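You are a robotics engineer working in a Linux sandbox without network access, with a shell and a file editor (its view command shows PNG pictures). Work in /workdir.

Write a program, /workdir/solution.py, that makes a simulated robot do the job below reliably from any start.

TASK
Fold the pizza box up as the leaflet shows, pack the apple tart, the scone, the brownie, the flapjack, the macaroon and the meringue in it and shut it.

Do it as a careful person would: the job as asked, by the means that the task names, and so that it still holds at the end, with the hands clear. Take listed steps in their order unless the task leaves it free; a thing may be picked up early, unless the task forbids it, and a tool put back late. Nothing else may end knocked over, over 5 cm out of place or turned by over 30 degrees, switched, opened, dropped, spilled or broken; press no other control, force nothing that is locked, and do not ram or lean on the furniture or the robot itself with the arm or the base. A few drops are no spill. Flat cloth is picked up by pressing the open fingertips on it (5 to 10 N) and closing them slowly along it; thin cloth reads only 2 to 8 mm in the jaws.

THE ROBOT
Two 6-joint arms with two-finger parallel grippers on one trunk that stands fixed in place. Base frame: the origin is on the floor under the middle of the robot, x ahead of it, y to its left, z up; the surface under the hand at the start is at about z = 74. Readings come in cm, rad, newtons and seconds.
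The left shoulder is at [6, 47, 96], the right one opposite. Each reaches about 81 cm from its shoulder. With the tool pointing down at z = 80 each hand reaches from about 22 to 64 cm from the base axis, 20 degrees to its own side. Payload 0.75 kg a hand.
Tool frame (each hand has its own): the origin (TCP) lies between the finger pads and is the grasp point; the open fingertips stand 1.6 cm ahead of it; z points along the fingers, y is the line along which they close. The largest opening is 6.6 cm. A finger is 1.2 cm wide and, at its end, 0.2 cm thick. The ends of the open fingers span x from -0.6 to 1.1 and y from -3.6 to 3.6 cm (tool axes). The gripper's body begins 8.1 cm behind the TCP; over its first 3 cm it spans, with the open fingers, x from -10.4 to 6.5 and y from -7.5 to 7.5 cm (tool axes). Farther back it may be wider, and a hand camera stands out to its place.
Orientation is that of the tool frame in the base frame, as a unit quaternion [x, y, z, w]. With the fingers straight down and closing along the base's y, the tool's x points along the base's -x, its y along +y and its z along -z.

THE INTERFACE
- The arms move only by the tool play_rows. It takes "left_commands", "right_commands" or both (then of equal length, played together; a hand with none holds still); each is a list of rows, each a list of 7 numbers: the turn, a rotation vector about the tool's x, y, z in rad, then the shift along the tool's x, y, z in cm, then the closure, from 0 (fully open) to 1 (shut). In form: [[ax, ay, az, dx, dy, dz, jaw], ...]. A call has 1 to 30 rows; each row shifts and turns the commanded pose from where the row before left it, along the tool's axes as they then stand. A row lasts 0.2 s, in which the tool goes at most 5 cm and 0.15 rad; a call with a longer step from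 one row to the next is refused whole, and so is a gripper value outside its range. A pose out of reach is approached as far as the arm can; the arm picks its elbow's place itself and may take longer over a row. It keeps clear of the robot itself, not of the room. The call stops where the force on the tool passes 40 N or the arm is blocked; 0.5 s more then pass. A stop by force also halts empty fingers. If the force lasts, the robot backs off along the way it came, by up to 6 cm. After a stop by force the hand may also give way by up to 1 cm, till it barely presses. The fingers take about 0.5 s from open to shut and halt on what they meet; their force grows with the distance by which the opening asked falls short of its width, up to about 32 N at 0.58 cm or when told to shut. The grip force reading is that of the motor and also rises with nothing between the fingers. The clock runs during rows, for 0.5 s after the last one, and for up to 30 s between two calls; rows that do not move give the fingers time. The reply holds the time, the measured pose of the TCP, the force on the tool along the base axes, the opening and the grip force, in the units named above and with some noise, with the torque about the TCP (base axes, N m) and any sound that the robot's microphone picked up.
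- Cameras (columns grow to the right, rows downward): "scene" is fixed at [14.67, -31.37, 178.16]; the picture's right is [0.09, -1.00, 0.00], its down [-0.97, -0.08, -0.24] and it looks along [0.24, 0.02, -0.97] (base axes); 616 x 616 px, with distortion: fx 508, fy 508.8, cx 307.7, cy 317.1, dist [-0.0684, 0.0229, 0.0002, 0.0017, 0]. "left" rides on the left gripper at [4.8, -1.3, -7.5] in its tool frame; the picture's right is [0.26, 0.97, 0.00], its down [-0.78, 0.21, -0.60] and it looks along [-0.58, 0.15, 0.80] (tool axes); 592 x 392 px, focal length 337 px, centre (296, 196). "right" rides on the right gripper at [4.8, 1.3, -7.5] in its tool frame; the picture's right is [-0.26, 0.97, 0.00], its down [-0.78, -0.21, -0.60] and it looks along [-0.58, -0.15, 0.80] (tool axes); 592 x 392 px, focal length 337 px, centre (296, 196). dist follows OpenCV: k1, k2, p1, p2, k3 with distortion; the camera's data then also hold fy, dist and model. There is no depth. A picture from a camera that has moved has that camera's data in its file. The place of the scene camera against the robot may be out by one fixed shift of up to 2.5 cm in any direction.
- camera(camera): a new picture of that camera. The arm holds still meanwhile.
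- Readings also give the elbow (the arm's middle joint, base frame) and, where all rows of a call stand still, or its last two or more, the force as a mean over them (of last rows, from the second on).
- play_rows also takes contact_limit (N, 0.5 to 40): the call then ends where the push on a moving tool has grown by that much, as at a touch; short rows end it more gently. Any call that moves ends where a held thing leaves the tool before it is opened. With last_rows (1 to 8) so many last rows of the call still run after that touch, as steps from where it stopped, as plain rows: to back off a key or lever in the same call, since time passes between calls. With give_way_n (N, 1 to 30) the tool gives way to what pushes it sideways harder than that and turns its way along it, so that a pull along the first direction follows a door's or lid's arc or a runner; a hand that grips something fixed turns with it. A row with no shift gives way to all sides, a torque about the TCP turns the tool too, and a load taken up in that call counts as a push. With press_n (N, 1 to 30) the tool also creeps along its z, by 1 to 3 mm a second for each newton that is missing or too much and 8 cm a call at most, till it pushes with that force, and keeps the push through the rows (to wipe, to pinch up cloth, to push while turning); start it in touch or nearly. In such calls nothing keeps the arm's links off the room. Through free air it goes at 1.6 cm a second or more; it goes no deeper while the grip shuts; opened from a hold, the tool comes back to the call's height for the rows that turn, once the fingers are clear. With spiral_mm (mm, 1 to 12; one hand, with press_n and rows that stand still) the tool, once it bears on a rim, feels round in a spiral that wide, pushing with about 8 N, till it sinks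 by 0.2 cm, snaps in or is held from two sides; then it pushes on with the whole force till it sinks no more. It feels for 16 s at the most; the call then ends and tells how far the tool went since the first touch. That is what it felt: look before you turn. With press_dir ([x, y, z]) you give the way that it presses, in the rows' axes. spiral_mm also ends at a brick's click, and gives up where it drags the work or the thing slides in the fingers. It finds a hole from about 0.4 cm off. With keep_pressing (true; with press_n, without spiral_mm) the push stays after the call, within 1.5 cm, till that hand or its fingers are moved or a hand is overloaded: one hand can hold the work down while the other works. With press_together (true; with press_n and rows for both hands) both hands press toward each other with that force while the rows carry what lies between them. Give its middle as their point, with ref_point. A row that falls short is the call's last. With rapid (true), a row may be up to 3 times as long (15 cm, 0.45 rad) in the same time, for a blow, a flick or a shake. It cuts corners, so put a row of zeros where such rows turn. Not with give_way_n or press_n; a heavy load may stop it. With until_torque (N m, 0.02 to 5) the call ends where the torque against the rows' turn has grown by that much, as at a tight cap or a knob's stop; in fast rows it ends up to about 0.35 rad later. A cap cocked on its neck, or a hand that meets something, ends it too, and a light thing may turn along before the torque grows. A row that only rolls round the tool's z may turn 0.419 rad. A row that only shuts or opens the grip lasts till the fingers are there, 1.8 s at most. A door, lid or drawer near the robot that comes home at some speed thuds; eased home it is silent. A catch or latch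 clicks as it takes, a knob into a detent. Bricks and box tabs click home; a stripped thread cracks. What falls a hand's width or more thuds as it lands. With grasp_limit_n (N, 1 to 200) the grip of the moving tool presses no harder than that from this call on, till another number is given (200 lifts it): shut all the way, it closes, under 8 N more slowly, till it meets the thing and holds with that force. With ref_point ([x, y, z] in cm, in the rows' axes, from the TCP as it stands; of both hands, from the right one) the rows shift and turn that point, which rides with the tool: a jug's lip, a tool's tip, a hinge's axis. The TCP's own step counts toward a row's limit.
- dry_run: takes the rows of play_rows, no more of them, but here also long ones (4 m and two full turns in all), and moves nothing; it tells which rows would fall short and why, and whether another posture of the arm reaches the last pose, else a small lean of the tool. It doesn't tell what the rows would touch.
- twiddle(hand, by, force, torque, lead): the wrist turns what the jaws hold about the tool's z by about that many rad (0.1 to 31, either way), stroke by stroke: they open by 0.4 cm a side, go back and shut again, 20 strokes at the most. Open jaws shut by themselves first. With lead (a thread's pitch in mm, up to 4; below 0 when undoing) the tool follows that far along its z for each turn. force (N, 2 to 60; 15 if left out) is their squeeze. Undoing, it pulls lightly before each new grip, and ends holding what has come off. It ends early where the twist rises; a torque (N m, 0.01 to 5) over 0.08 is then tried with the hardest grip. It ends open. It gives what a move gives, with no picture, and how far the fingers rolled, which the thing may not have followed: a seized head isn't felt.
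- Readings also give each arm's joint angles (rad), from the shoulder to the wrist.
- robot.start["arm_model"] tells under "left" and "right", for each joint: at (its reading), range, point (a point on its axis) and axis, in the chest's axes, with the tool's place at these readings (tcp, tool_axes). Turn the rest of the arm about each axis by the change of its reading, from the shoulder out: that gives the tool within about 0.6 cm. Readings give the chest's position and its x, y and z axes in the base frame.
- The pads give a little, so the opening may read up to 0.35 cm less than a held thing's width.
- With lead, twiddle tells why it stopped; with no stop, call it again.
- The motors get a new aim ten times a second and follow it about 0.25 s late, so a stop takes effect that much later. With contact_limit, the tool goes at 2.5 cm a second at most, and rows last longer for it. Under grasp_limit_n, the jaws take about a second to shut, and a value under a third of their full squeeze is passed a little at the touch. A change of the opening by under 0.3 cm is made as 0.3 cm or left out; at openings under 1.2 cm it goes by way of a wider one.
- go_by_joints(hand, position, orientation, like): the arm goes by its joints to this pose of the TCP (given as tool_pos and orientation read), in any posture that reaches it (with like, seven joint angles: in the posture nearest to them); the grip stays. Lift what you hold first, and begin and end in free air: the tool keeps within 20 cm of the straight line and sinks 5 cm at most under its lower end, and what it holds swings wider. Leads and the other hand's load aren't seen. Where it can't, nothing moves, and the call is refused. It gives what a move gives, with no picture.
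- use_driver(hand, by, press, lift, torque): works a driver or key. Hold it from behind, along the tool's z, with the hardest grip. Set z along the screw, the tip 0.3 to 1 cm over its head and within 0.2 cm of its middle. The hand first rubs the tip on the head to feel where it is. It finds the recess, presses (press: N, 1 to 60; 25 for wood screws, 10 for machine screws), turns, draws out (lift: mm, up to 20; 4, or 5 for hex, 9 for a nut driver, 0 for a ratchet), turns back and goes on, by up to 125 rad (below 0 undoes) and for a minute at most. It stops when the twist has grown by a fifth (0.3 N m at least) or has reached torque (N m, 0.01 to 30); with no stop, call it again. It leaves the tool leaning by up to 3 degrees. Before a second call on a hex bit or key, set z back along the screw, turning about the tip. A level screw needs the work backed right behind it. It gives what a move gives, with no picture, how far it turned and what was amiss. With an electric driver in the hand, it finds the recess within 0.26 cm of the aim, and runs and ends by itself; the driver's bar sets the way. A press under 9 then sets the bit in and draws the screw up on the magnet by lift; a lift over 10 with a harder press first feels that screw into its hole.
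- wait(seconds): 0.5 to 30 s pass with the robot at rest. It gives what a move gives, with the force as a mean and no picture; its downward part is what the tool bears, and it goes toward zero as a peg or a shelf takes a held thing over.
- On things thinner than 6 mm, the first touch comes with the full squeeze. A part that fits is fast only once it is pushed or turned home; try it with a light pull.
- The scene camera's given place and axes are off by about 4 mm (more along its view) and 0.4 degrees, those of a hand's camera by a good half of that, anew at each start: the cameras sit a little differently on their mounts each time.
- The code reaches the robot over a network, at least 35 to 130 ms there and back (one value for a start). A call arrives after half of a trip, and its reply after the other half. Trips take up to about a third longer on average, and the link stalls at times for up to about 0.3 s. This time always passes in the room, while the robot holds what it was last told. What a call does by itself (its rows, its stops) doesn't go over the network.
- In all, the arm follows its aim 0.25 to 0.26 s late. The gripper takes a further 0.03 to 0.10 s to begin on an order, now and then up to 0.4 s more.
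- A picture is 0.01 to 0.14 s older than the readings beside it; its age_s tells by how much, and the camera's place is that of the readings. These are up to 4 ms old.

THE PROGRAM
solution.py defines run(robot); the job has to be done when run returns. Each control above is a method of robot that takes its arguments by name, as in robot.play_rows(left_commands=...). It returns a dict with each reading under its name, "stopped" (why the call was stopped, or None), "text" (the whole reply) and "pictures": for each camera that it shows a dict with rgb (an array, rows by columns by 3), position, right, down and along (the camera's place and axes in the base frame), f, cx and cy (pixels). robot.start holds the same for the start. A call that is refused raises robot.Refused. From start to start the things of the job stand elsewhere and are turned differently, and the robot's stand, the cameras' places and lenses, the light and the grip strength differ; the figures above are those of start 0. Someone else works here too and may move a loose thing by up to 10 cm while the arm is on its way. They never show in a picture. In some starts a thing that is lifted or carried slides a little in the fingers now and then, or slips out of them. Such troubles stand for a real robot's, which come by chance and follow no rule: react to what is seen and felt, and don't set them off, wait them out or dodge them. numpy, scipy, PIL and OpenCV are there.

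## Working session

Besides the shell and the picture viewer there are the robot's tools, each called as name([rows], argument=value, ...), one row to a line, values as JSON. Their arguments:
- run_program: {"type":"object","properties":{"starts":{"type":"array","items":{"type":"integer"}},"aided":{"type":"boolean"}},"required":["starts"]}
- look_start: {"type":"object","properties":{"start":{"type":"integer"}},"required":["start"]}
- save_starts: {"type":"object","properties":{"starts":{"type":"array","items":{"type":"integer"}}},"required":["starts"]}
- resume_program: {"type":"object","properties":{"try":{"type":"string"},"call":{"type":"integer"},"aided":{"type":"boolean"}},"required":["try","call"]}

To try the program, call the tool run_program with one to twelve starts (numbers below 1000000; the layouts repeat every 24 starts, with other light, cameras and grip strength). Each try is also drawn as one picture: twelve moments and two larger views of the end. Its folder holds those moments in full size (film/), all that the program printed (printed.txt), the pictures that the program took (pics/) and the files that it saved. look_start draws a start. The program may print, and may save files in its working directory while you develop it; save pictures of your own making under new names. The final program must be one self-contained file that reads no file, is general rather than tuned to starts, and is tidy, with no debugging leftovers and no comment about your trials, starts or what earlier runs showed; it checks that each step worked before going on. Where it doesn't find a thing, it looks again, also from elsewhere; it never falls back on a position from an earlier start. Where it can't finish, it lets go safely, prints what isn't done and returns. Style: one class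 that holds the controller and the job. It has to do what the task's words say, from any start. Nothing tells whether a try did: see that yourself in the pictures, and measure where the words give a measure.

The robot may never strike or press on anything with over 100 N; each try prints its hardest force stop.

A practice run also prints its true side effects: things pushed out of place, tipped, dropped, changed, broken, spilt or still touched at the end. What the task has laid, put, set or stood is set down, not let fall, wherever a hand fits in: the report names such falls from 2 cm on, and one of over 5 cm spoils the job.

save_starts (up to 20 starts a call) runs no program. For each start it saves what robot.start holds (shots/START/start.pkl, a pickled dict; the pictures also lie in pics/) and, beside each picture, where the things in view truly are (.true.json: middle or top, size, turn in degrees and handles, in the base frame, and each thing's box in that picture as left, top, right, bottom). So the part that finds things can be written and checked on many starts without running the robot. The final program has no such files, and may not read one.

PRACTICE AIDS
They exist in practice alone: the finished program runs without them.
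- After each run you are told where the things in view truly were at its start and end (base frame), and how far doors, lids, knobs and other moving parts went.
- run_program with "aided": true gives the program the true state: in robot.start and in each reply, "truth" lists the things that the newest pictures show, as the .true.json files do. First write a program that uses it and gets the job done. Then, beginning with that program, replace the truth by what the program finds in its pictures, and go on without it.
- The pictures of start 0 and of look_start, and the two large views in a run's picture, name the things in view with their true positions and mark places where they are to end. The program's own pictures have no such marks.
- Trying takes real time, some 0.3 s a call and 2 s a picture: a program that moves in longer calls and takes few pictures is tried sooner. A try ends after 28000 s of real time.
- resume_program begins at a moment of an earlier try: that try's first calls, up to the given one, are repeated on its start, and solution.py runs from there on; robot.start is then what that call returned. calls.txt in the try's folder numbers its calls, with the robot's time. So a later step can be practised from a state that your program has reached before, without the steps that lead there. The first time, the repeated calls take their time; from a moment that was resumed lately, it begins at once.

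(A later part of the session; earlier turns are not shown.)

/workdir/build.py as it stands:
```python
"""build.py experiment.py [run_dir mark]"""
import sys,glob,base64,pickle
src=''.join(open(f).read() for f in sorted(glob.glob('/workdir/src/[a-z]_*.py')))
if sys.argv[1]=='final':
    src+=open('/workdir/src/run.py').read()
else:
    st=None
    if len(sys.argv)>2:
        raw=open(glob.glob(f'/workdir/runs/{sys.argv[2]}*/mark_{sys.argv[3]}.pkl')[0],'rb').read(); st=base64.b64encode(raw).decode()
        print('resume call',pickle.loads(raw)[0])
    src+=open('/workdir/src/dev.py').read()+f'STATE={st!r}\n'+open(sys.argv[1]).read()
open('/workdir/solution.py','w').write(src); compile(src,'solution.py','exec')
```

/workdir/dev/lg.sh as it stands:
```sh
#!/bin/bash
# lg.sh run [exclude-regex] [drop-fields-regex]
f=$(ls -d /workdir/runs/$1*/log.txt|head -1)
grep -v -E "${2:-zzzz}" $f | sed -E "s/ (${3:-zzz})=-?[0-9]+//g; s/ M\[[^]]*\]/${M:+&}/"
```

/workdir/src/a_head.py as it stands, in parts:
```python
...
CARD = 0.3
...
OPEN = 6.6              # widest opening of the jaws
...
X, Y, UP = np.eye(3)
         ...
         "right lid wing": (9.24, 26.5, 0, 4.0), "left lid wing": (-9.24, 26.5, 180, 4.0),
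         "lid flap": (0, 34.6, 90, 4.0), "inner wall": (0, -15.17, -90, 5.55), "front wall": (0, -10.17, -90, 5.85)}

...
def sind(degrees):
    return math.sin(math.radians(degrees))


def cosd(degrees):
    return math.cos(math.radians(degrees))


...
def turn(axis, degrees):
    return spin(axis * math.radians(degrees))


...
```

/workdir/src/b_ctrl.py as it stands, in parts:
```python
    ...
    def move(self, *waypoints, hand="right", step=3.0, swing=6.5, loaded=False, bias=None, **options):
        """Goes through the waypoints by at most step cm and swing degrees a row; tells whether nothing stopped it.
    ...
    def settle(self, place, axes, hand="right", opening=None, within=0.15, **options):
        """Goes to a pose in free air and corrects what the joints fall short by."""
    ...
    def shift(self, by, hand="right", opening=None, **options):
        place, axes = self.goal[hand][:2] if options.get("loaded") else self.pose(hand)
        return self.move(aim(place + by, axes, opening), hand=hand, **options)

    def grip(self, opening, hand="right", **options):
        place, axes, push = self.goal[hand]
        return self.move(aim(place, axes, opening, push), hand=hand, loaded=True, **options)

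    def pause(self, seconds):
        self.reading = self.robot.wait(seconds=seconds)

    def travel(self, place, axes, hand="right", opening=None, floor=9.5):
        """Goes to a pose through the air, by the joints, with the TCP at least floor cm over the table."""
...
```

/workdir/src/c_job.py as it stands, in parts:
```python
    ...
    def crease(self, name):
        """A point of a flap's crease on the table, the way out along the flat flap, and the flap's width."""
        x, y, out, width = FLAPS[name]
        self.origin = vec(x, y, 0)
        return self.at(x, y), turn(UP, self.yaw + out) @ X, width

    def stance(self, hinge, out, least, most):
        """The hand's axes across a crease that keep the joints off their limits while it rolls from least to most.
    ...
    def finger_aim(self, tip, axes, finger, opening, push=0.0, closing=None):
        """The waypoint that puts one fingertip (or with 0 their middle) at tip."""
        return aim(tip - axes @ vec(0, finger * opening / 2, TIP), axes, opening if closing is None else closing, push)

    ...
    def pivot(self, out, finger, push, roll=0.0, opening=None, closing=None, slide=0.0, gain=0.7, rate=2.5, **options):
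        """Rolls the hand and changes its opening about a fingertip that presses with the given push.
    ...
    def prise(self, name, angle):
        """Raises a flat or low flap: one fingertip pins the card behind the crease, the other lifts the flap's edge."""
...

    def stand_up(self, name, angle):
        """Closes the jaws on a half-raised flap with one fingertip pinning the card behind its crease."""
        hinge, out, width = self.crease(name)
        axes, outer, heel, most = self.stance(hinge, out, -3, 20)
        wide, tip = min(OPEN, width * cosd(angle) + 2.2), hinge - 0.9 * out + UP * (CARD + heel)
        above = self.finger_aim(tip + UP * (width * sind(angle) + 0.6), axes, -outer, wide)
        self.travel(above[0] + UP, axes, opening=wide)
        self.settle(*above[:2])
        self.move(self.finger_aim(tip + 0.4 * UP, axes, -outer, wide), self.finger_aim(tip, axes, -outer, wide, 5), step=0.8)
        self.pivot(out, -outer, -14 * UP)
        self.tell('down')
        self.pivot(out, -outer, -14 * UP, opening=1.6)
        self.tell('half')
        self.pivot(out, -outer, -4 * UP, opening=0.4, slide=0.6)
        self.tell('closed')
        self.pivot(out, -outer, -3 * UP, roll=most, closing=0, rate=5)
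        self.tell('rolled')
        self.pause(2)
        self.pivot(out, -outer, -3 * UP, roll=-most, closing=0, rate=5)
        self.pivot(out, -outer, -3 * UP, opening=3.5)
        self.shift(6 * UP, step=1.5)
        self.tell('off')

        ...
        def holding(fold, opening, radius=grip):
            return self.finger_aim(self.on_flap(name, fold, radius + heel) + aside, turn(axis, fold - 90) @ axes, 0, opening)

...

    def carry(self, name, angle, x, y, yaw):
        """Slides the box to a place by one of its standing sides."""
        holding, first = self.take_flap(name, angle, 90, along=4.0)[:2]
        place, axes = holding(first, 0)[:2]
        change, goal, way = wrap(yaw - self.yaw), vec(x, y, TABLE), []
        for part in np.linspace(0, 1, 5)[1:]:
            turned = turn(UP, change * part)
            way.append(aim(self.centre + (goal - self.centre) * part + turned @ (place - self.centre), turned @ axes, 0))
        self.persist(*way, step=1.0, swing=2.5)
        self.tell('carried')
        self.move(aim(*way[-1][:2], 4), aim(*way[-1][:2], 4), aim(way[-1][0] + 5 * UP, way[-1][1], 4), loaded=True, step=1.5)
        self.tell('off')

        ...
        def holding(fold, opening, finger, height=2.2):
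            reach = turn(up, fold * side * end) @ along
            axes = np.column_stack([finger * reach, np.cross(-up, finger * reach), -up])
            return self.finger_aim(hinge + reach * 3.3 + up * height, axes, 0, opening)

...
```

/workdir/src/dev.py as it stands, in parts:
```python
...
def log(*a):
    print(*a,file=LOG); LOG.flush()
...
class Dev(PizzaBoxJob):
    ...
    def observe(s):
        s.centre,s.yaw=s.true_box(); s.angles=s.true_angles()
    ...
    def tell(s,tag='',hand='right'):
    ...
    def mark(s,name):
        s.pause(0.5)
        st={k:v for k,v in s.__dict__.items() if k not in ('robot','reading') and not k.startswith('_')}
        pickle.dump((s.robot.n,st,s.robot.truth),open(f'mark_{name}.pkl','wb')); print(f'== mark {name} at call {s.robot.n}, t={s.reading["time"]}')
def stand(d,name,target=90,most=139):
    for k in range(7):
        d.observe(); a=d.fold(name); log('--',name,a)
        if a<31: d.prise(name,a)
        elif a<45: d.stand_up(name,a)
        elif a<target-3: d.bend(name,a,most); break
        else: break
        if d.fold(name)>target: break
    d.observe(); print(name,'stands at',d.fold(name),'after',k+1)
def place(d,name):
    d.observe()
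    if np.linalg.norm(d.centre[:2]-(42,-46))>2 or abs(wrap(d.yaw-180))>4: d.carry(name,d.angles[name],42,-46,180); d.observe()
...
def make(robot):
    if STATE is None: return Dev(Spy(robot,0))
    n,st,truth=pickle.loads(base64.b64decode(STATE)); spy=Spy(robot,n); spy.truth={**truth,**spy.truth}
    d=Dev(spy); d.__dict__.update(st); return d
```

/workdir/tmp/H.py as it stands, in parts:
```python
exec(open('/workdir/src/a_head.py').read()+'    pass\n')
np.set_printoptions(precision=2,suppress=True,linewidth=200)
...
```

```bash
cd /workdir; dev/lg.sh 036 "touch|slid| ear [0-9]|rolled -?[0-9]:|rolled 1.:" "Rs|Ls|Lfe"
```

```text
-- inner wall 23.9
253 level -1.2 b -0.00: op 6.61/3 F[0 11 24] [-0.1 0.9 0.2][-0.1 -5.7 0.1] box 42.5,-45.9,181.5 Rfe=73 Iw=23
255 pinch b -0.66: op 4.17/1 F[0 8 27] [-0.2 0.9 0.2][-0.2 -3.2 0.1] box 42.5,-45.9,181.5 Rfe=73 Wt=8 Iw=43
261 off: op 6.61/0 F[-1 0 -3] [-0.2 1. 6.4][-0.4 -5.6 7. ] box 42.5,-46.5,181.4 Rfe=73 Iw=43
-- inner wall 44.8
266 down: op 6.10/0 F[0 1 13] [-0.1 1. 0.2][-0. -5.1 0.2] box 42.5,-46.5,181.4 Rfe=73 Iw=43
267 half: op 1.76/6 F[1 2 14] [-0.2 0.8 0.3][-0.2 -0.9 0.3] box 42.5,-46.3,181.4 Rfe=72 Wt=8 Iw=74
268 closed: op 0.67/7 F[1 2 8] [-0.2 -0.2 0.3][-0.2 -0.9 0.3] box 42.6,-46.7,181.7 Rfe=72 Wt=8 Iw=78
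269 rolled: op 0.20/32 F[0 0 3] [-0.4 -0.3 0.8][-0.5 -0.5 0.9] box 43.2,-46.5,182.7 Rfe=72 Wt=15 Iw=90 Fw=2
273 off: op 3.47/0 F[0 0 -2] [0.1 -1. 6.2][0. -4.5 6.2] box 43.1,-47.3,183.6 Rfe=72 Iw=51
-- inner wall 52.3
275 astride: op 4.98/0 F[2 0 2] [0.1 -0.1 2.9][0.1 -4.9 1.9] box 43.1,-47.3,183.6 Rfe=72 Iw=51
276 gripped: op 0.20/32 F[4 2 -1] [0.3 -1.3 2.5][0.3 -1.5 2.4] box 43.6,-47.6,184.7 Rfe=72 Wt=4 Iw=72
277 bent 142.0: op 0.20/32 F[-3 0 3] [-0.3 1.6 1.7][-0.3 1.5 1.9] box 43.4,-47.0,186.2 Rfe=72 Wt=8 Iw=132
278 upright: op 3.67/0 F[-3 -1 -1] [0.3 2. 1.8][0.1 -1.6 1.8] box 43.7,-50.4,185.9 Rfe=72 Wt=2 Iw=74
279 pressed 152: op 3.67/0 F[-2 0 0] [-0.1 2. 2. ][-0.2 -1.7 1.9] box 43.8,-50.5,185.7 Rfe=72 Wt=2 Iw=72
280 pressed 162: op 3.67/0 F[0 0 2] [-0.3 1.8 1.8][-0.4 -1.8 1.8] box 43.8,-50.5,185.7 Rfe=72 Wt=2 Iw=71
281 pressed 172: op 3.67/0 F[1 1 1] [-0.2 1.8 1.2][-0.3 -1.9 1.2] box 43.8,-50.8,185.8 Rfe=72 Iw=71
282 held: op 3.67/0 F[1 1 1] [-0.1 1.8 1.2][-0.2 -1.8 1.1] box 43.8,-50.8,185.8 Rfe=72 Iw=71
283 off: op 3.67/0 F[0 0 -3] [-0. -0.2 7.5][-0.2 -3.9 7.5] box 43.8,-50.8,185.8 Rfe=72 Iw=67
-- 0.0
299 level 1.3 b -0.46: op 6.44/0 F[-3 12 33] [-0.2 0.2 0.2][-0.1 -6.2 0.3] box 43.7,-51.2,185.5 Rfe=72 Wt=-4 Iw=4
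301 pinch b -0.57: op 4.48/0 F[0 9 28] [-0.2 0.2 0.2][-0.2 -4.3 0.3] box 43.7,-51.3,185.5 Rfe=72 Iw=24
304 off: op 6.61/0 F[0 0 -3] [-0.2 0.9 4.2][-0.3 -5.8 4.4] box 43.6,-51.3,185.5 Rfe=72 Iw=24
```

```bash
cd /workdir; cp src/c_job.py tmp/c_job_old2.py; python3 - <<'EOF'
s=open('src/c_job.py').read()
a=s.index("    def stand_up("); b=s.index('    def carry(')
new='''    def fold_over(self, name, angle, to, lean=40, hold=2):
        """Folds a half-raised flap by closing the jaws on it, with one fingertip pinning the card behind its crease."""
        hinge, out, width = self.crease(name)
        axes, outer, heel, lean = self.stance(hinge, out, -3, lean)
        overhang = max(width * cosd(angle), 0) + CARD / 2
        inset = min(OPEN - 0.6 - overhang, width + 0.3)

        def gap(fold, roll):
            if fold < 90 + roll:
                return width * cosd(fold - roll) + CARD / 2 * (sind(fold - roll) - sind(roll)) + inset * cosd(roll)
            return (inset * sind(fold) + CARD / 2 * (1 + cosd(fold))) / sind(fold - roll)

        while width * cosd(to - lean) + inset * cosd(lean) < 0.45:
            to -= 1
        tip = hinge - inset * out + UP * (CARD + heel)
        above = self.finger_aim(tip + UP * (width * sind(angle) + 0.8), axes, -outer, OPEN)
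        self.travel(above[0] + UP, axes, opening=OPEN)
        self.settle(*above[:2])
        self.move(self.finger_aim(tip + 0.4 * UP, axes, -outer, OPEN), self.finger_aim(tip, axes, -outer, OPEN, 5), step=0.8)
        push = -18 * UP - 3 * out
        self.pivot(out, -outer, push, gain=0.9)
        self.tell(f'down inset {inset:.1f} to {to} lean {lean:.0f}')
        upright, rolled = min(to, 90 + lean), 0.0
        for part in (0.33, 0.67, 1):
            fold = angle + (upright - angle) * part
            self.pivot(out, -outer, push, roll=lean * part - rolled, opening=min(OPEN, gap(fold, lean * part)), rate=5,
                       grasp_limit_n=20)
            rolled = lean * part
            self.tell(f'fold {fold:.0f}')
        self.pivot(out, -outer, push, opening=gap(to, lean) - 0.05)
        self.tell(f'fold {to:.0f}')
        self.pause(hold)
        self.pivot(out, -outer, push / 2, roll=-lean / 2, opening=min(OPEN, inset + 2.2), rate=7, grasp_limit_n=200)
        self.pivot(out, -outer, push / 3, roll=-lean / 2, opening=OPEN, rate=7)
        self.shift(UP * (width + 1.5), step=1.5)
        self.tell('off')

    def take_flap(self, name, angle, along):
        """Grips a standing flap by its faces; returns the pose of the hand."""
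        hinge, out, width = self.crease(name)
        hinge = hinge + turn(UP, self.yaw) @ Y * along
        axes, outer, heel, _ = self.stance(hinge, out, angle - 90, 0)
        rolled = turn(np.cross(out, UP), angle - 90)
        above, astride = (self.finger_aim(hinge + rolled @ UP * radius, rolled @ axes, 0, 4) for radius in (width + 1, width - 2.6))
        self.travel(*above[:2], opening=4)
        self.move(astride, step=1.5)
        self.tell('astride')
        self.grip(0, grasp_limit_n=200)
        self.tell('gripped')
        return astride[:2]

'''
s=s[:a]+new+s[b:]
s=s.replace("""        holding, first = self.take_flap(name, angle, 90, along=4.0)[:2]
        place, axes = holding(first, 0)[:2]
""","""        place, axes = self.take_flap(name, angle, along=4.0)
""")
open('src/c_job.py','w').write(s)
h=open('src/a_head.py').read()
h=h.replace('"inner wall": (0, -15.17, -90, 5.55)','"inner wall": (0, -15.84, -90, 4.86), "strip": (0, -15.17, -90, 5.55)').replace('5.85)','5.8)')
open('src/a_head.py','w').write(h)
d=open('src/dev.py').read()
a=d.index('def stand('); b=d.index('def place')
d=d[:a]+'''def stand(d,name,target=80,most=139,lean=40):
    for k in range(7):
        d.observe(); a=d.fold(name); log('--',name,a)
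        if a>target: break
        if a<33: d.prise('strip' if name=='inner wall' and a<5 else name,max(a,0))
        else: d.fold_over(name,a,most,lean)
    d.observe(); print(name,'stands at',d.fold(name),'after',k)
'''+d[b:]
open('src/dev.py','w').write(d)
EOF
cat > tmp/e.py <<'EOF'
def run(robot):
    d=make(robot); d.observe()
    stand(d,'inner wall',target=100,most=175); d.mark('creased')
    for k in range(4):
        d.observe(); a=max(0,d.fold('front wall')); log('--',a)
        if a<33: d.prise('front wall',a)
        else: d.fold_over('front wall',a,92)
        d.mark(f'front{k}')
        if d.fold('front wall')>48 or d.fold('inner wall')<70: break
    d.robot.camera(camera='right')
EOF
python3 build.py tmp/e.py 035 prised
```

```text
resume call 239
```

resume_program(try="runs/035_start9", call=239, aided=true)

```text
start 9: the program ran to its end; ended at 662 s after 151 calls; force stops 0; side effects: none; picture: runs/037_start9/film.png
truly, at the start (base frame, cm): pizza box middle [51.5, -33.4, 74.1], turned 176.0 degrees; apple tart middle [40.4, 6.2, 74.9], turned -104.0 degrees; pizza box inside top [51.5, -33.5, 74.3], turned 176.0 degrees; scone middle [38.5, -1.5, 75.2], turned -29.0 degrees; brownie middle [49.2, 6.7, 75.0], turned -88.0 degrees; flapjack middle [49.5, 0.7, 74.9], turned -17.0 degrees; macaroon middle [58.0, 3.3, 75.2], turned -73.0 degrees; meringue middle [53.5, -8.6, 75.2], turned -98.0 degrees; folded green t-shirt middle [45.6, 86.1, 77.0], turned -89.0 degrees; folded blue t-shirt middle [46.1, 86.6, 75.0], turned -91.0 degrees; pizza box right front ear middle [40.2, -19.8, 74.1], turned to -0.0 degrees (shut 90.0, open 0.0); pizza box right side middle [39.4, -32.6, 74.1], turned to 0.0 degrees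 (shut 90.0, open 0.0); pizza box wall top middle [52.6, -17.9, 74.1], turned to -0.0 degrees (shut 90.0, open 0.0); pizza box inner wall middle [52.7, -15.1, 74.1], turned to 0.0 degrees (shut 90.0, open 0.0); pizza box front wall middle [52.4, -20.7, 74.1], turned to -0.0 degrees (shut 90.0, open 0.0); pizza box right back ear middle [38.6, -45.2, 74.1], turned to 0.0 degrees (shut 90.0, open 0.0)
truly, at the end (base frame, cm): pizza box middle [42.4, -48.8, 74.2], turned -178.0 degrees; apple tart middle [40.4, 6.2, 74.9], turned -104.0 degrees; pizza box inside top [42.4, -49.0, 74.3], turned -178.0 degrees; scone middle [38.5, -1.5, 75.2], turned -29.0 degrees; brownie middle [49.2, 6.7, 75.0], turned -88.0 degrees; flapjack middle [49.5, 0.7, 74.9], turned -17.0 degrees; macaroon middle [58.0, 3.3, 75.2], turned -73.0 degrees; meringue middle [53.5, -8.6, 75.2], turned -98.0 degrees; pizza box inner wall middle [41.9, -36.5, 80.3], turned to 75.1 degrees (shut 90.0, open 0.0); pizza box wall top middle [41.9, -35.1, 78.1], turned to 6.8 degrees (shut 90.0, open 0.0); pizza box front wall middle [41.9, -37.0, 76.0], turned to 47.6 degrees (shut 90.0, open 0.0); pizza box right front ear middle [34.4, -38.5, 77.3], turned to 74.1 degrees (shut 90.0, open 0.0); pizza box right side middle [32.1, -49.2, 76.6], turned to 75.2 degrees (shut 90.0, open 0.0); pizza box left side middle [52.7, -48.5, 76.6], turned to 75.3 degrees (shut 90.0, open 0.0); pizza box back wall middle [42.9, -61.5, 74.1], turned to -0.0 degrees (shut 90.0, open 0.0); pizza box right back ear middle [32.5, -61.8, 76.6], turned to -0.9 degrees (shut 90.0, open 0.0)
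truly, parts that move: pizza box right front ear turns from 90 (shut) to 0 (open) degrees: -0 at the start, -0 to 108.8 on the way, 74.1 at the end; pizza box right side turns from 90 (shut) to 0 (open) degrees: 0 at the start, 0 to 80.4 on the way, 75.2 at the end; pizza box wall top turns from 90 (shut) to 0 (open) degrees: -0 at the start, -0 to 21.9 on the way, 6.8 at the end; pizza box inner wall turns from 90 (shut) to 0 (open) degrees: 0 at the start, 0 to 154.5 on the way, 75.1 at the end; pizza box front wall turns from 90 (shut) to 0 (open) degrees: -0 at the start, -0.1 to 94.7 on the way, 47.6 at the end; pizza box right back ear turns from 90 (shut) to 0 (open) degrees: 0 at the start, -0.9 to 0 on the way, -0.9 at the end; pizza box left front ear turns from 90 (shut) to 0 (open) degrees: 74.3 at the start, 73.5 to 108.7 on the way, 74.3 at the end; pizza box left side turns from 90 (shut) to 0 (open) degrees: 80.3 at the start, 66.9 to 80.3 on the way, 75.3 at the end
inner wall stands at 169.2 after 3
== mark creased at call 293, t=526.2
== mark front0 at call 320, t=562.5
== mark front1 at call 353, t=607.7
== mark front2 at call 376, t=640.9
== mark front3 at call 389, t=662.1
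```

```bash
cd /workdir; dev/lg.sh 037 "touch|slid| ear [0-9]|rolled -?[0-9]:|rolled 1.:" "Rs|Ls|Lfe"
```

```text
-- inner wall 23.9
252 level -0.7 b -0.62: op 6.36/0 F[1 12 27] [-0.1 1.5 0.2][-0. -4.9 0.1] box 42.5,-45.9,181.5 Rfe=73 Iw=23
254 pinch b -0.54: op 5.66/9 F[0 11 23] [-0.1 1.5 0.2][-0.1 -4.2 0.1] box 42.5,-45.9,181.5 Rfe=73 Iw=24
258 rolled 21: op 5.21/5 F[-2 6 19] [-0.4 1.7 0.4][-0.4 -3.1 2.4] box 42.5,-46.0,181.5 Rfe=73 Wt=8 Iw=48
259 rolled 27: op 5.01/5 F[0 7 18] [-0.4 1.8 0.4][-0.4 -2.6 2.8] box 42.5,-46.0,181.4 Rfe=73 Wt=9 Iw=55
260 rolled 33: op 4.79/4 F[-2 6 18] [-0.5 1.8 0.5][-0.4 -2.1 3.2] box 42.5,-46.0,181.4 Rfe=73 Wt=9 Iw=64
261 rolled 39: op 4.54/4 F[-1 6 17] [-0.5 1.8 0.5][-0.5 -1.6 3.4] box 42.5,-46.0,181.4 Rfe=73 Wt=8 Iw=74
262 rolled 45: op 3.72/0 F[-2 3 13] [-0.4 2.3 0.5][-0.5 -0.3 3.2] box 42.5,-46.0,181.4 Rfe=73 Wt=8 Iw=94
263 rolled 48: op 2.91/0 F[1 4 10] [-0.4 2.3 0.5][-0.5 0.4 2.6] box 42.4,-46.1,181.6 Rfe=73 Wt=9 Iw=106
266 off: op 6.58/0 F[-1 -1 -2] [0.2 2.2 5.5][-0.1 -4.3 6.1] box 42.4,-46.3,181.7 Rfe=73 Iw=55
-- inner wall 56.0
270 down inset 3.1 to 153 lean 40: op 6.55/0 F[2 3 17] [0.3 3.3 0.2][0.3 -3.3 0.2] box 42.4,-46.3,181.7 Rfe=73 Iw=55
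271 fold 80: op 4.98/0 F[0 2 18] [0.1 3.4 0.4][0.1 -1.4 1.4] box 42.4,-46.3,181.7 Rfe=73 Wt=4 Iw=74
272 fold 106: op 3.72/0 F[-2 1 19] [-0.1 3.6 0.4][-0.1 0.2 2.1] box 42.4,-46.3,181.7 Rfe=73 Wt=8 Iw=97
273 fold 130: op 2.44/0 F[2 5 17] [-0.1 3.6 0.4][-0.1 1.7 2. ] box 42.4,-46.3,181.7 Rfe=73 Wt=11 Iw=122
274 fold 153: op 1.34/0 F[2 4 14] [-0.1 3.4 0.4][-0.1 2.3 1.3] box 42.4,-46.3,181.9 Rfe=79 Wt=9 Iw=147
278 off: op 6.61/0 F[0 0 -2] [0.3 3.2 6.3][0.2 -3.5 6.2] box 42.3,-46.6,182.0 Rfe=73 Iw=82
-- inner wall 83.9
284 down inset 5.2 to 175 lean 40: op 6.58/0 F[0 3 15] [0.3 5.3 0.2][0.2 -1.3 0.2] box 42.3,-46.6,182.0 Rfe=73 Iw=82
285 fold 99: op 5.46/0 F[0 1 19] [0.1 5.4 0.4][0. 0.1 1.6] box 42.3,-46.6,181.9 Rfe=73 Wt=3 Iw=94 Fw=2
286 fold 115: op 4.82/0 F[-1 1 16] [-0.1 5.6 0.4][-0.1 1.3 2.6] box 42.3,-46.6,181.9 Rfe=73 Wt=5 Iw=112 Fw=2
287 fold 130: op 3.84/0 F[2 4 14] [-0.1 5.7 0.5][-0.1 2.7 2.9] box 42.3,-46.6,181.9 Rfe=73 Wt=6 Iw=128
288 fold 175: op 0.56/14 F[1 5 16] [0. 5.1 0.4][0. 4.6 0.8] box 42.3,-46.7,182.0 Rfe=73 Wt=22 Iw=154
292 off: op 6.55/0 F[0 -1 -2] [0.5 5.3 6.4][0.4 -1.2 6.3] box 42.3,-46.8,182.0 Rfe=72 Wt=15 Iw=154
-- inner wall 169.2
-- 0
306 level -1.2 b -0.05: op 6.61/1 F[2 13 23] [-0.3 0.9 0.2][-0.3 -5.7 0.1] box 42.4,-47.1,181.9 Rfe=72 Wt=15 Iw=154
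308 pinch b -0.56: op 6.52/19 F[0 12 32] [-0.3 0.9 0.2][-0.3 -5.6 0.1] box 42.4,-47.2,181.9 Rfe=72 Wt=15 Iw=154
319 off: op 6.58/0 F[0 0 -3] [-0.1 0.6 4.5][-0.2 -6. 5.2] box 42.4,-48.2,182.0 Rfe=73 Wt=8 Iw=92 Fw=3
-- 3.4
335 level -1.2 b -0.35: op 6.58/0 F[0 12 30] [-0. 0.5 0.2][0.1 -6.1 0. ] box 42.4,-48.2,182.0 Rfe=73 Wt=8 Iw=92 Fw=3
337 pinch b -0.50: op 6.16/19 F[0 11 30] [0. 0.5 0.2][0.1 -5.7 0.1] box 42.4,-48.2,181.9 Rfe=73 Wt=10 Iw=99 Fw=3
344 rolled 20: op 6.02/12 F[-2 10 23] [-0.2 0.7 0.4][-0.2 -4.9 2.5] box 42.5,-48.2,181.9 Rfe=75 Wt=12 Iw=98 Fw=28
345 rolled 25: op 5.94/9 F[0 8 22] [-0.3 0.7 0.4][-0.2 -4.6 3. ] box 42.5,-48.2,181.9 Rfe=77 Wt=12 Iw=96 Fw=34
346 rolled 31: op 5.88/8 F[0 9 23] [-0.3 0.8 0.4][-0.2 -4.2 3.6] box 42.5,-48.2,181.9 Rfe=82 Wt=12 Iw=95 Fw=40
347 rolled 37: op 5.82/5 F[0 9 21] [-0.4 0.8 0.5][-0.3 -3.7 4. ] box 42.4,-48.2,181.9 Rfe=85 Wt=12 Iw=93 Fw=47
348 rolled 43: op 5.71/6 F[1 8 16] [-0.3 0.8 0.5][-0.3 -3.3 4.5] box 42.4,-48.3,181.9 Rfe=88 Wt=12 Iw=90 Fw=53
349 rolled 48: op 5.66/4 F[0 7 17] [-0.3 0.8 0.5][-0.2 -2.9 4.7] box 42.4,-48.3,181.9 Rfe=92 Wt=12 Iw=89 Fw=58
352 off: op 6.47/0 F[0 0 -3] [0.5 0.9 4.6][0.5 -5.5 5.4] box 42.4,-48.3,181.9 Rfe=73 Wt=9 Iw=91 Fw=27
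-- 27.2
365 level -1.2 b 0.01: op 6.61/4 F[1 11 24] [-0.1 1.1 0.2][-0. -5.5 0. ] box 42.4,-48.3,181.9 Rfe=73 Wt=9 Iw=91 Fw=27
367 pinch b 0.02: op 6.30/4 F[-2 10 25] [-0.1 1. 0.2][-0. -5.3 0.1] box 42.4,-48.3,181.9 Rfe=73 Wt=9 Iw=91 Fw=27
371 rolled 22: op 3.28/0 F[0 6 15] [-0.4 1.3 0.4][-0.4 -1.8 1.6] box 42.4,-48.3,181.9 Rfe=100 Wt=9 Iw=76 Fw=81
372 rolled 28: op 2.46/0 F[0 5 15] [-0.4 1.3 0.4][-0.5 -0.9 1.5] box 42.4,-48.4,182.2 Rfe=109 Wt=7 Iw=62 Fw=95
375 off: op 6.61/0 F[0 0 -3] [0.3 1.1 6.5][0.1 -5.5 7.1] box 42.4,-48.6,182.2 Rfe=73 Wt=7 Iw=75 Fw=47
-- 46.6
380 down inset 1.9 to 92 lean 40: op 6.55/0 F[2 3 17] [0.3 1.9 0.2][0.3 -4.6 0.2] box 42.4,-48.6,182.2 Rfe=73 Wt=7 Iw=75 Fw=47
381 fold 62: op 5.68/0 F[-1 2 21] [0.1 2.1 0.3][0.1 -3.5 1.5] box 42.4,-48.6,182.3 Rfe=76 Wt=7 Iw=75 Fw=56
382 fold 77: op 5.29/0 F[-1 1 18] [-0. 2.2 0.4][-0. -2.6 2.7] box 42.4,-48.6,182.3 Rfe=83 Wt=7 Iw=75 Fw=73
383 fold 92: op 4.90/0 F[1 2 17] [-0.1 2.3 0.5][-0.1 -1.5 3.5] box 42.4,-48.6,182.3 Rfe=100 Wt=7 Iw=72 Fw=87
384 fold 92: op 4.90/0 F[0 3 17] [-0.1 2.3 0.5][-0.1 -1.5 3.5] box 42.4,-48.6,182.3 Rfe=100 Wt=7 Iw=72 Fw=87
388 off: op 6.61/0 F[-1 0 -2] [0.6 2.2 7.2][0.6 -4.4 7.1] box 42.4,-48.8,182.2 Rfe=74 Wt=7 Iw=75 Fw=48
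```

```bash
cd /workdir && ls && cat src/a_head.py && cat src/b_ctrl.py
```

```text
build.py
dev
pics
runs
shots
solution.py
src
start0
tmp
"""Folds a pizza box from its flat blank, packs six pastries in it and shuts it."""
import math

import cv2
import numpy as np
from scipy import ndimage
from scipy.spatial.transform import Rotation

TABLE = 74.0
CARD = 0.3
WALL_TOP = 0.67
OPEN = 6.6              # widest opening of the jaws
TIP = 1.6               # the fingertips stand this far ahead of the TCP
X, Y, UP = np.eye(3)
DOWN = np.diag([-1.0, 1.0, -1.0])

FLAPS = {"right side": (9.65, 0, 0, 5.0), "left side": (-9.65, 0, 180, 5.0),
         "right lid wing": (9.24, 26.5, 0, 4.0), "left lid wing": (-9.24, 26.5, 180, 4.0),
         "lid flap": (0, 34.6, 90, 4.0), "inner wall": (0, -15.84, -90, 4.86), "strip": (0, -15.17, -90, 5.55), "front wall": (0, -10.17, -90, 5.8)}

UPPER_ARM, FOREARM, HAND, ELBOW_OFFSET = 30.594, 30.0, 19.97, 0.1974
JOINT_RANGE = np.array([[-3.054, 3.054], [-1.815, 1.222], [0.035, 3.107],
                        [-3.054, 3.054], [-1.833, 2.199], [-3.054, 3.054]])
JOINT_LAG = np.array([1.5, 11.0, 7.0, 3.0, 3.0, 3.5]) * 1e-3    # rad by which friction holds each joint back
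JOINT_GIVE = np.array([11.0, 3.2, 5.2, 12.0, 5.5, 15.0]) * 1e-3  # rad by which each yields to 1 N m
FLANGE = np.array([[0.0, 0, 1], [0, 1, 0], [-1, 0, 0]])


def vec(*values):
    return np.array(values, float)


def unit(v):
    return v / np.linalg.norm(v)


def sind(degrees):
    return math.sin(math.radians(degrees))


def cosd(degrees):
    return math.cos(math.radians(degrees))


def spin(rotation_vector):
    return cv2.Rodrigues(np.asarray(rotation_vector, float))[0]


def turn(axis, degrees):
    return spin(axis * math.radians(degrees))


def rotvec(matrix):
    return Rotation.from_matrix(matrix).as_rotvec()


def wrap(degrees, period=360):
    return (degrees + period / 2) % period - period / 2


def heading(v):
    return math.degrees(math.atan2(v[1], v[0]))


def mirror(hand):
    return 1 if hand == "right" else -1


def shoulder(hand):
    return vec(6, -47 * mirror(hand), 96)


def forward_kinematics(q, hand):
    m, pitch = mirror(hand), q[1] + q[2] - math.pi / 2
    waist = spin(UP * m * q[0])
    wrist = shoulder(hand) + waist @ vec(UPPER_ARM * math.sin(q[1] + ELBOW_OFFSET) + FOREARM * math.cos(pitch), 0,
                                         UPPER_ARM * math.cos(q[1] + ELBOW_OFFSET) - FOREARM * math.sin(pitch))
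    axes = waist @ spin(Y * pitch) @ spin(X * m * q[3]) @ spin(Y * q[4]) @ spin(X * m * q[5]) @ FLANGE
    return wrist + HAND * axes[:, 2], axes


def inverse_kinematics(place, axes, hand, near=None):
    """Joint angles for a tool pose, nearest to `near`; None where the wrist is out of reach."""
    m, wrist = mirror(hand), place - HAND * axes[:, 2] - shoulder(hand)
    waist, radius, span = math.atan2(wrist[1], wrist[0]), math.hypot(*wrist[:2]), np.linalg.norm(wrist)
    if not 2 < span < UPPER_ARM + FOREARM - 1e-3:
        return None
    lean = math.atan2(radius, wrist[2]) - math.acos((UPPER_ARM ** 2 + span ** 2 - FOREARM ** 2) / (2 * UPPER_ARM * span))
    pitch = math.atan2(UPPER_ARM * math.cos(lean) - wrist[2], radius - UPPER_ARM * math.sin(lean))
    rest = (spin(UP * waist) @ spin(Y * pitch)).T @ axes @ FLANGE.T
    q = vec(m * waist, lean - ELBOW_OFFSET, pitch - lean + ELBOW_OFFSET + math.pi / 2,
            m * math.atan2(rest[1, 0], -rest[2, 0]), math.acos(np.clip(rest[0, 0], -1, 1)),
            m * math.atan2(rest[0, 1], rest[0, 2]))
    if near is None:
        return q
    postures = [q, q * vec(1, 1, 1, 1, -1, 1) + vec(0, 0, 0, math.pi, 0, math.pi)]
    for posture in postures:
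        posture[[3, 5]] += 2 * math.pi * np.round((near - posture)[[3, 5]] / (2 * math.pi))
    return min(postures, key=lambda posture: np.abs(posture - near).sum())


def joint_margin(q):
    return -1.0 if q is None else float(np.minimum(q - JOINT_RANGE[:, 0], JOINT_RANGE[:, 1] - q).min())


def gravity_sag(q):
    """How far the shoulder and the elbow come to rest below their command."""
    pitch = q[1] + q[2] - math.pi / 2
    from_elbow = FOREARM * math.cos(pitch) + 10 * math.cos(pitch + q[4])
    return vec(0, 4.5e-4 * (UPPER_ARM * math.sin(q[1] + ELBOW_OFFSET) + from_elbow), 2e-4 * from_elbow, 0, 0, 0)


def joint_strain(q, hand, push):
    """How far the joints yield when the fingertips push with this force (N)."""
    def work(angles):
        place, axes = forward_kinematics(angles, hand)
        return (place + TIP * axes[:, 2]) @ push / 100

    if not push.any():
        return np.zeros(6)
    return JOINT_GIVE * vec(*((work(q + 1e-4 * one) - work(q)) / 1e-4 for one in np.eye(6)))


def aim(place, axes, opening=None, push=0.0):
    """A waypoint: the pose of the TCP, the opening (None keeps it) and the fingertips' push (a number: downward)."""
    return place, axes, opening, -UP * push if np.isscalar(push) else push


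class Unfinished(Exception):
    """A step of the job could not be done."""


class PizzaBoxJob:

    # ---------------------------------------------------------------- the arms

    def start_arms(self):
        self.reading = self.robot.start
        self.closure = {"left": 0.0, "right": 0.0}
        self.drag = {hand: np.zeros(6) for hand in self.closure}     # which way each joint last moved
        self.goal, self.command, self.was = {}, {}, {hand: self.joints(hand) for hand in self.closure}
        for hand in self.closure:
            self.rebase(hand)

    def pose(self, hand="right"):
        return (np.array(self.reading[hand + "_tool_pos"], float),
                Rotation.from_quat(self.reading[hand + "_orientation"]).as_matrix())

    def joints(self, hand="right"):
        return np.delete(np.array(self.reading[hand + "_joint angles"], float), 2)

    def opening(self, hand="right"):
        return self.reading[hand + "_opening"]

    def force(self, hand="right"):
        return np.array(self.reading.get(hand + "_mean force", self.reading[hand + "_wrist_force"]), float)

    def solve(self, place, axes, hand, near=None):
        q = inverse_kinematics(place, axes, hand, near)
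        if q is None:
            raise Unfinished("a place is out of the arm's reach")
        return q

    def command_for(self, q, hand):
        """The pose to command so that the soft joints come to rest at q."""
        return forward_kinematics(q - gravity_sag(q) + JOINT_LAG * self.drag[hand], hand)

    def rebase(self, hand):
        """Takes a free hand's measured pose as the start of its next move."""
        q = self.joints(hand)
        exact = inverse_kinematics(*self.pose(hand), hand, q)
        q = q if exact is None else exact
        told = inverse_kinematics(*self.command[hand], hand, q) if hand in self.command else None
        if told is not None:
            stood = np.abs(q - self.was[hand]) < 0.006
            self.drag[hand] = np.where(stood, np.clip((told + gravity_sag(q) - q) / JOINT_LAG, -1, 1), self.drag[hand])
        self.goal[hand] = (*self.pose(hand), np.zeros(3))
        self.command[hand] = self.command_for(q, hand)

    def feel(self, hand="right"):
        """Takes a pressing hand's measured pose and push as the start of its next move.

        Returns by how much the joints' command lies beyond what these two explain."""
        q, push = self.solve(*self.pose(hand), hand, self.joints(hand)), -self.force(hand)
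        self.goal[hand] = (*self.pose(hand), push)
        return self.solve(*self.command[hand], hand, q) - q - joint_strain(q, hand, push)

    def move(self, *waypoints, hand="right", step=3.0, swing=6.5, loaded=False, bias=None, **options):
        """Goes through the waypoints by at most step cm and swing degrees a row; tells whether nothing stopped it.

        A loaded hand goes on from where it was told to be, a free one from where it is."""
        if not loaded:
            self.rebase(hand)
        (place, axes, push), sent, closure = self.goal[hand], self.command[hand], self.closure[hand]
        self.was[hand] = self.joints(hand)
        q = self.solve(place, axes, hand, self.was[hand])
        strained = q + joint_strain(q, hand, push)
        rows, states = [], []
        for to_place, to_axes, opening, to_push in waypoints:
            to_closure = closure if opening is None else float(np.clip(1 - opening / OPEN, 0, 1))
            twist = rotvec(axes.T @ to_axes)
            count = math.ceil(max(np.linalg.norm(to_place - place) / step, math.degrees(np.linalg.norm(twist)) / swing,
                                  np.linalg.norm(to_push - push) / 8, 0.5) - 1e-6)
            for part in np.arange(1, count + 1) / count:
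                goal = place + (to_place - place) * part, axes @ spin(twist * part), push + (to_push - push) * part
                q, before = self.solve(*goal[:2], hand, q), strained
                strained = q + joint_strain(q, hand, goal[2])
                self.drag[hand] = np.clip(self.drag[hand] + (strained - before) / 0.003, -1, 1)
                command = self.command_for(strained, hand) if bias is None else forward_kinematics(strained + bias, hand)
                jaw = closure + (to_closure - closure) * part
                roll, way = rotvec(sent[1].T @ command[1]), command[0] - sent[0]
                pieces = math.ceil(max(np.linalg.norm(roll) / 0.148, np.linalg.norm(way) / 4.9, 1))
                for _ in range(pieces):
                    rows.append([float(v) for v in (*(roll / pieces), *(sent[1].T @ way / pieces), jaw)])
                    sent = sent[0] + way / pieces, sent[1] @ spin(roll / pieces)
                    states.append((goal, sent, jaw, self.drag[hand]))
            place, axes, push, closure = to_place, to_axes, to_push, to_closure
        for first in range(0, len(rows), 30):
            batch = rows[first:first + 30]
            self.reading = self.robot.play_rows(**{hand + "_commands": batch}, **options)
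            self.goal[hand], self.command[hand], self.closure[hand], self.drag[hand] = states[first + len(batch) - 1]
            if self.reading["stopped"] or "out of reach" in self.reading["text"]:
                self.goal[hand], self.command[hand] = (*self.pose(hand), np.zeros(3)), self.pose(hand)
                self.drag[hand] = np.clip(gravity_sag(self.joints(hand)) / JOINT_LAG, -1, 1)
                if self.closure[hand] < 1:
                    self.closure[hand] = float(np.clip(1 - self.opening(hand) / OPEN, 0, 1))
                return False
        return True

    def settle(self, place, axes, hand="right", opening=None, within=0.15, **options):
        """Goes to a pose in free air and corrects what the joints fall short by."""
        for _ in range(3):
            self.move(aim(place, axes, opening), hand=hand, **options)
            now, now_axes = self.pose(hand)
            tips = now + TIP * now_axes[:, 2] - place - TIP * axes[:, 2]
            if np.linalg.norm(tips) < within and np.linalg.norm(rotvec(now_axes.T @ axes)) < 0.015:
                return

    def shift(self, by, hand="right", opening=None, **options):
        place, axes = self.goal[hand][:2] if options.get("loaded") else self.pose(hand)
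        return self.move(aim(place + by, axes, opening), hand=hand, **options)

    def grip(self, opening, hand="right", **options):
        place, axes, push = self.goal[hand]
        return self.move(aim(place, axes, opening, push), hand=hand, loaded=True, **options)

    def pause(self, seconds):
        self.reading = self.robot.wait(seconds=seconds)

    def travel(self, place, axes, hand="right", opening=None, floor=9.5):
        """Goes to a pose through the air, by the joints, with the TCP at least floor cm over the table."""
        now, now_axes = self.pose(hand)
        start, end = (vec(*p[:2], max(p[2], TABLE + floor)) for p in (now, place))
        first, last = self.solve(start, now_axes, hand, self.joints(hand)), self.solve(end, axes, hand)
        way = [aim(start, now_axes)] if start[2] > now[2] + 0.1 else []
        count = math.ceil(max(np.abs(last - first).max() / 0.11, np.linalg.norm(end - start) / 3.5, 1))
        for part in np.arange(1, count + 1) / count:
            on_way, way_axes = forward_kinematics(first + (last - first) * part, hand)
            on_way[2] = max(on_way[2], TABLE + floor)
            way.append(aim(on_way, way_axes, opening))
        if end[2] > place[2]:
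            way.append(aim(place, axes, opening))
        return self.move(*way, hand=hand, step=4.0, swing=7.5)
```

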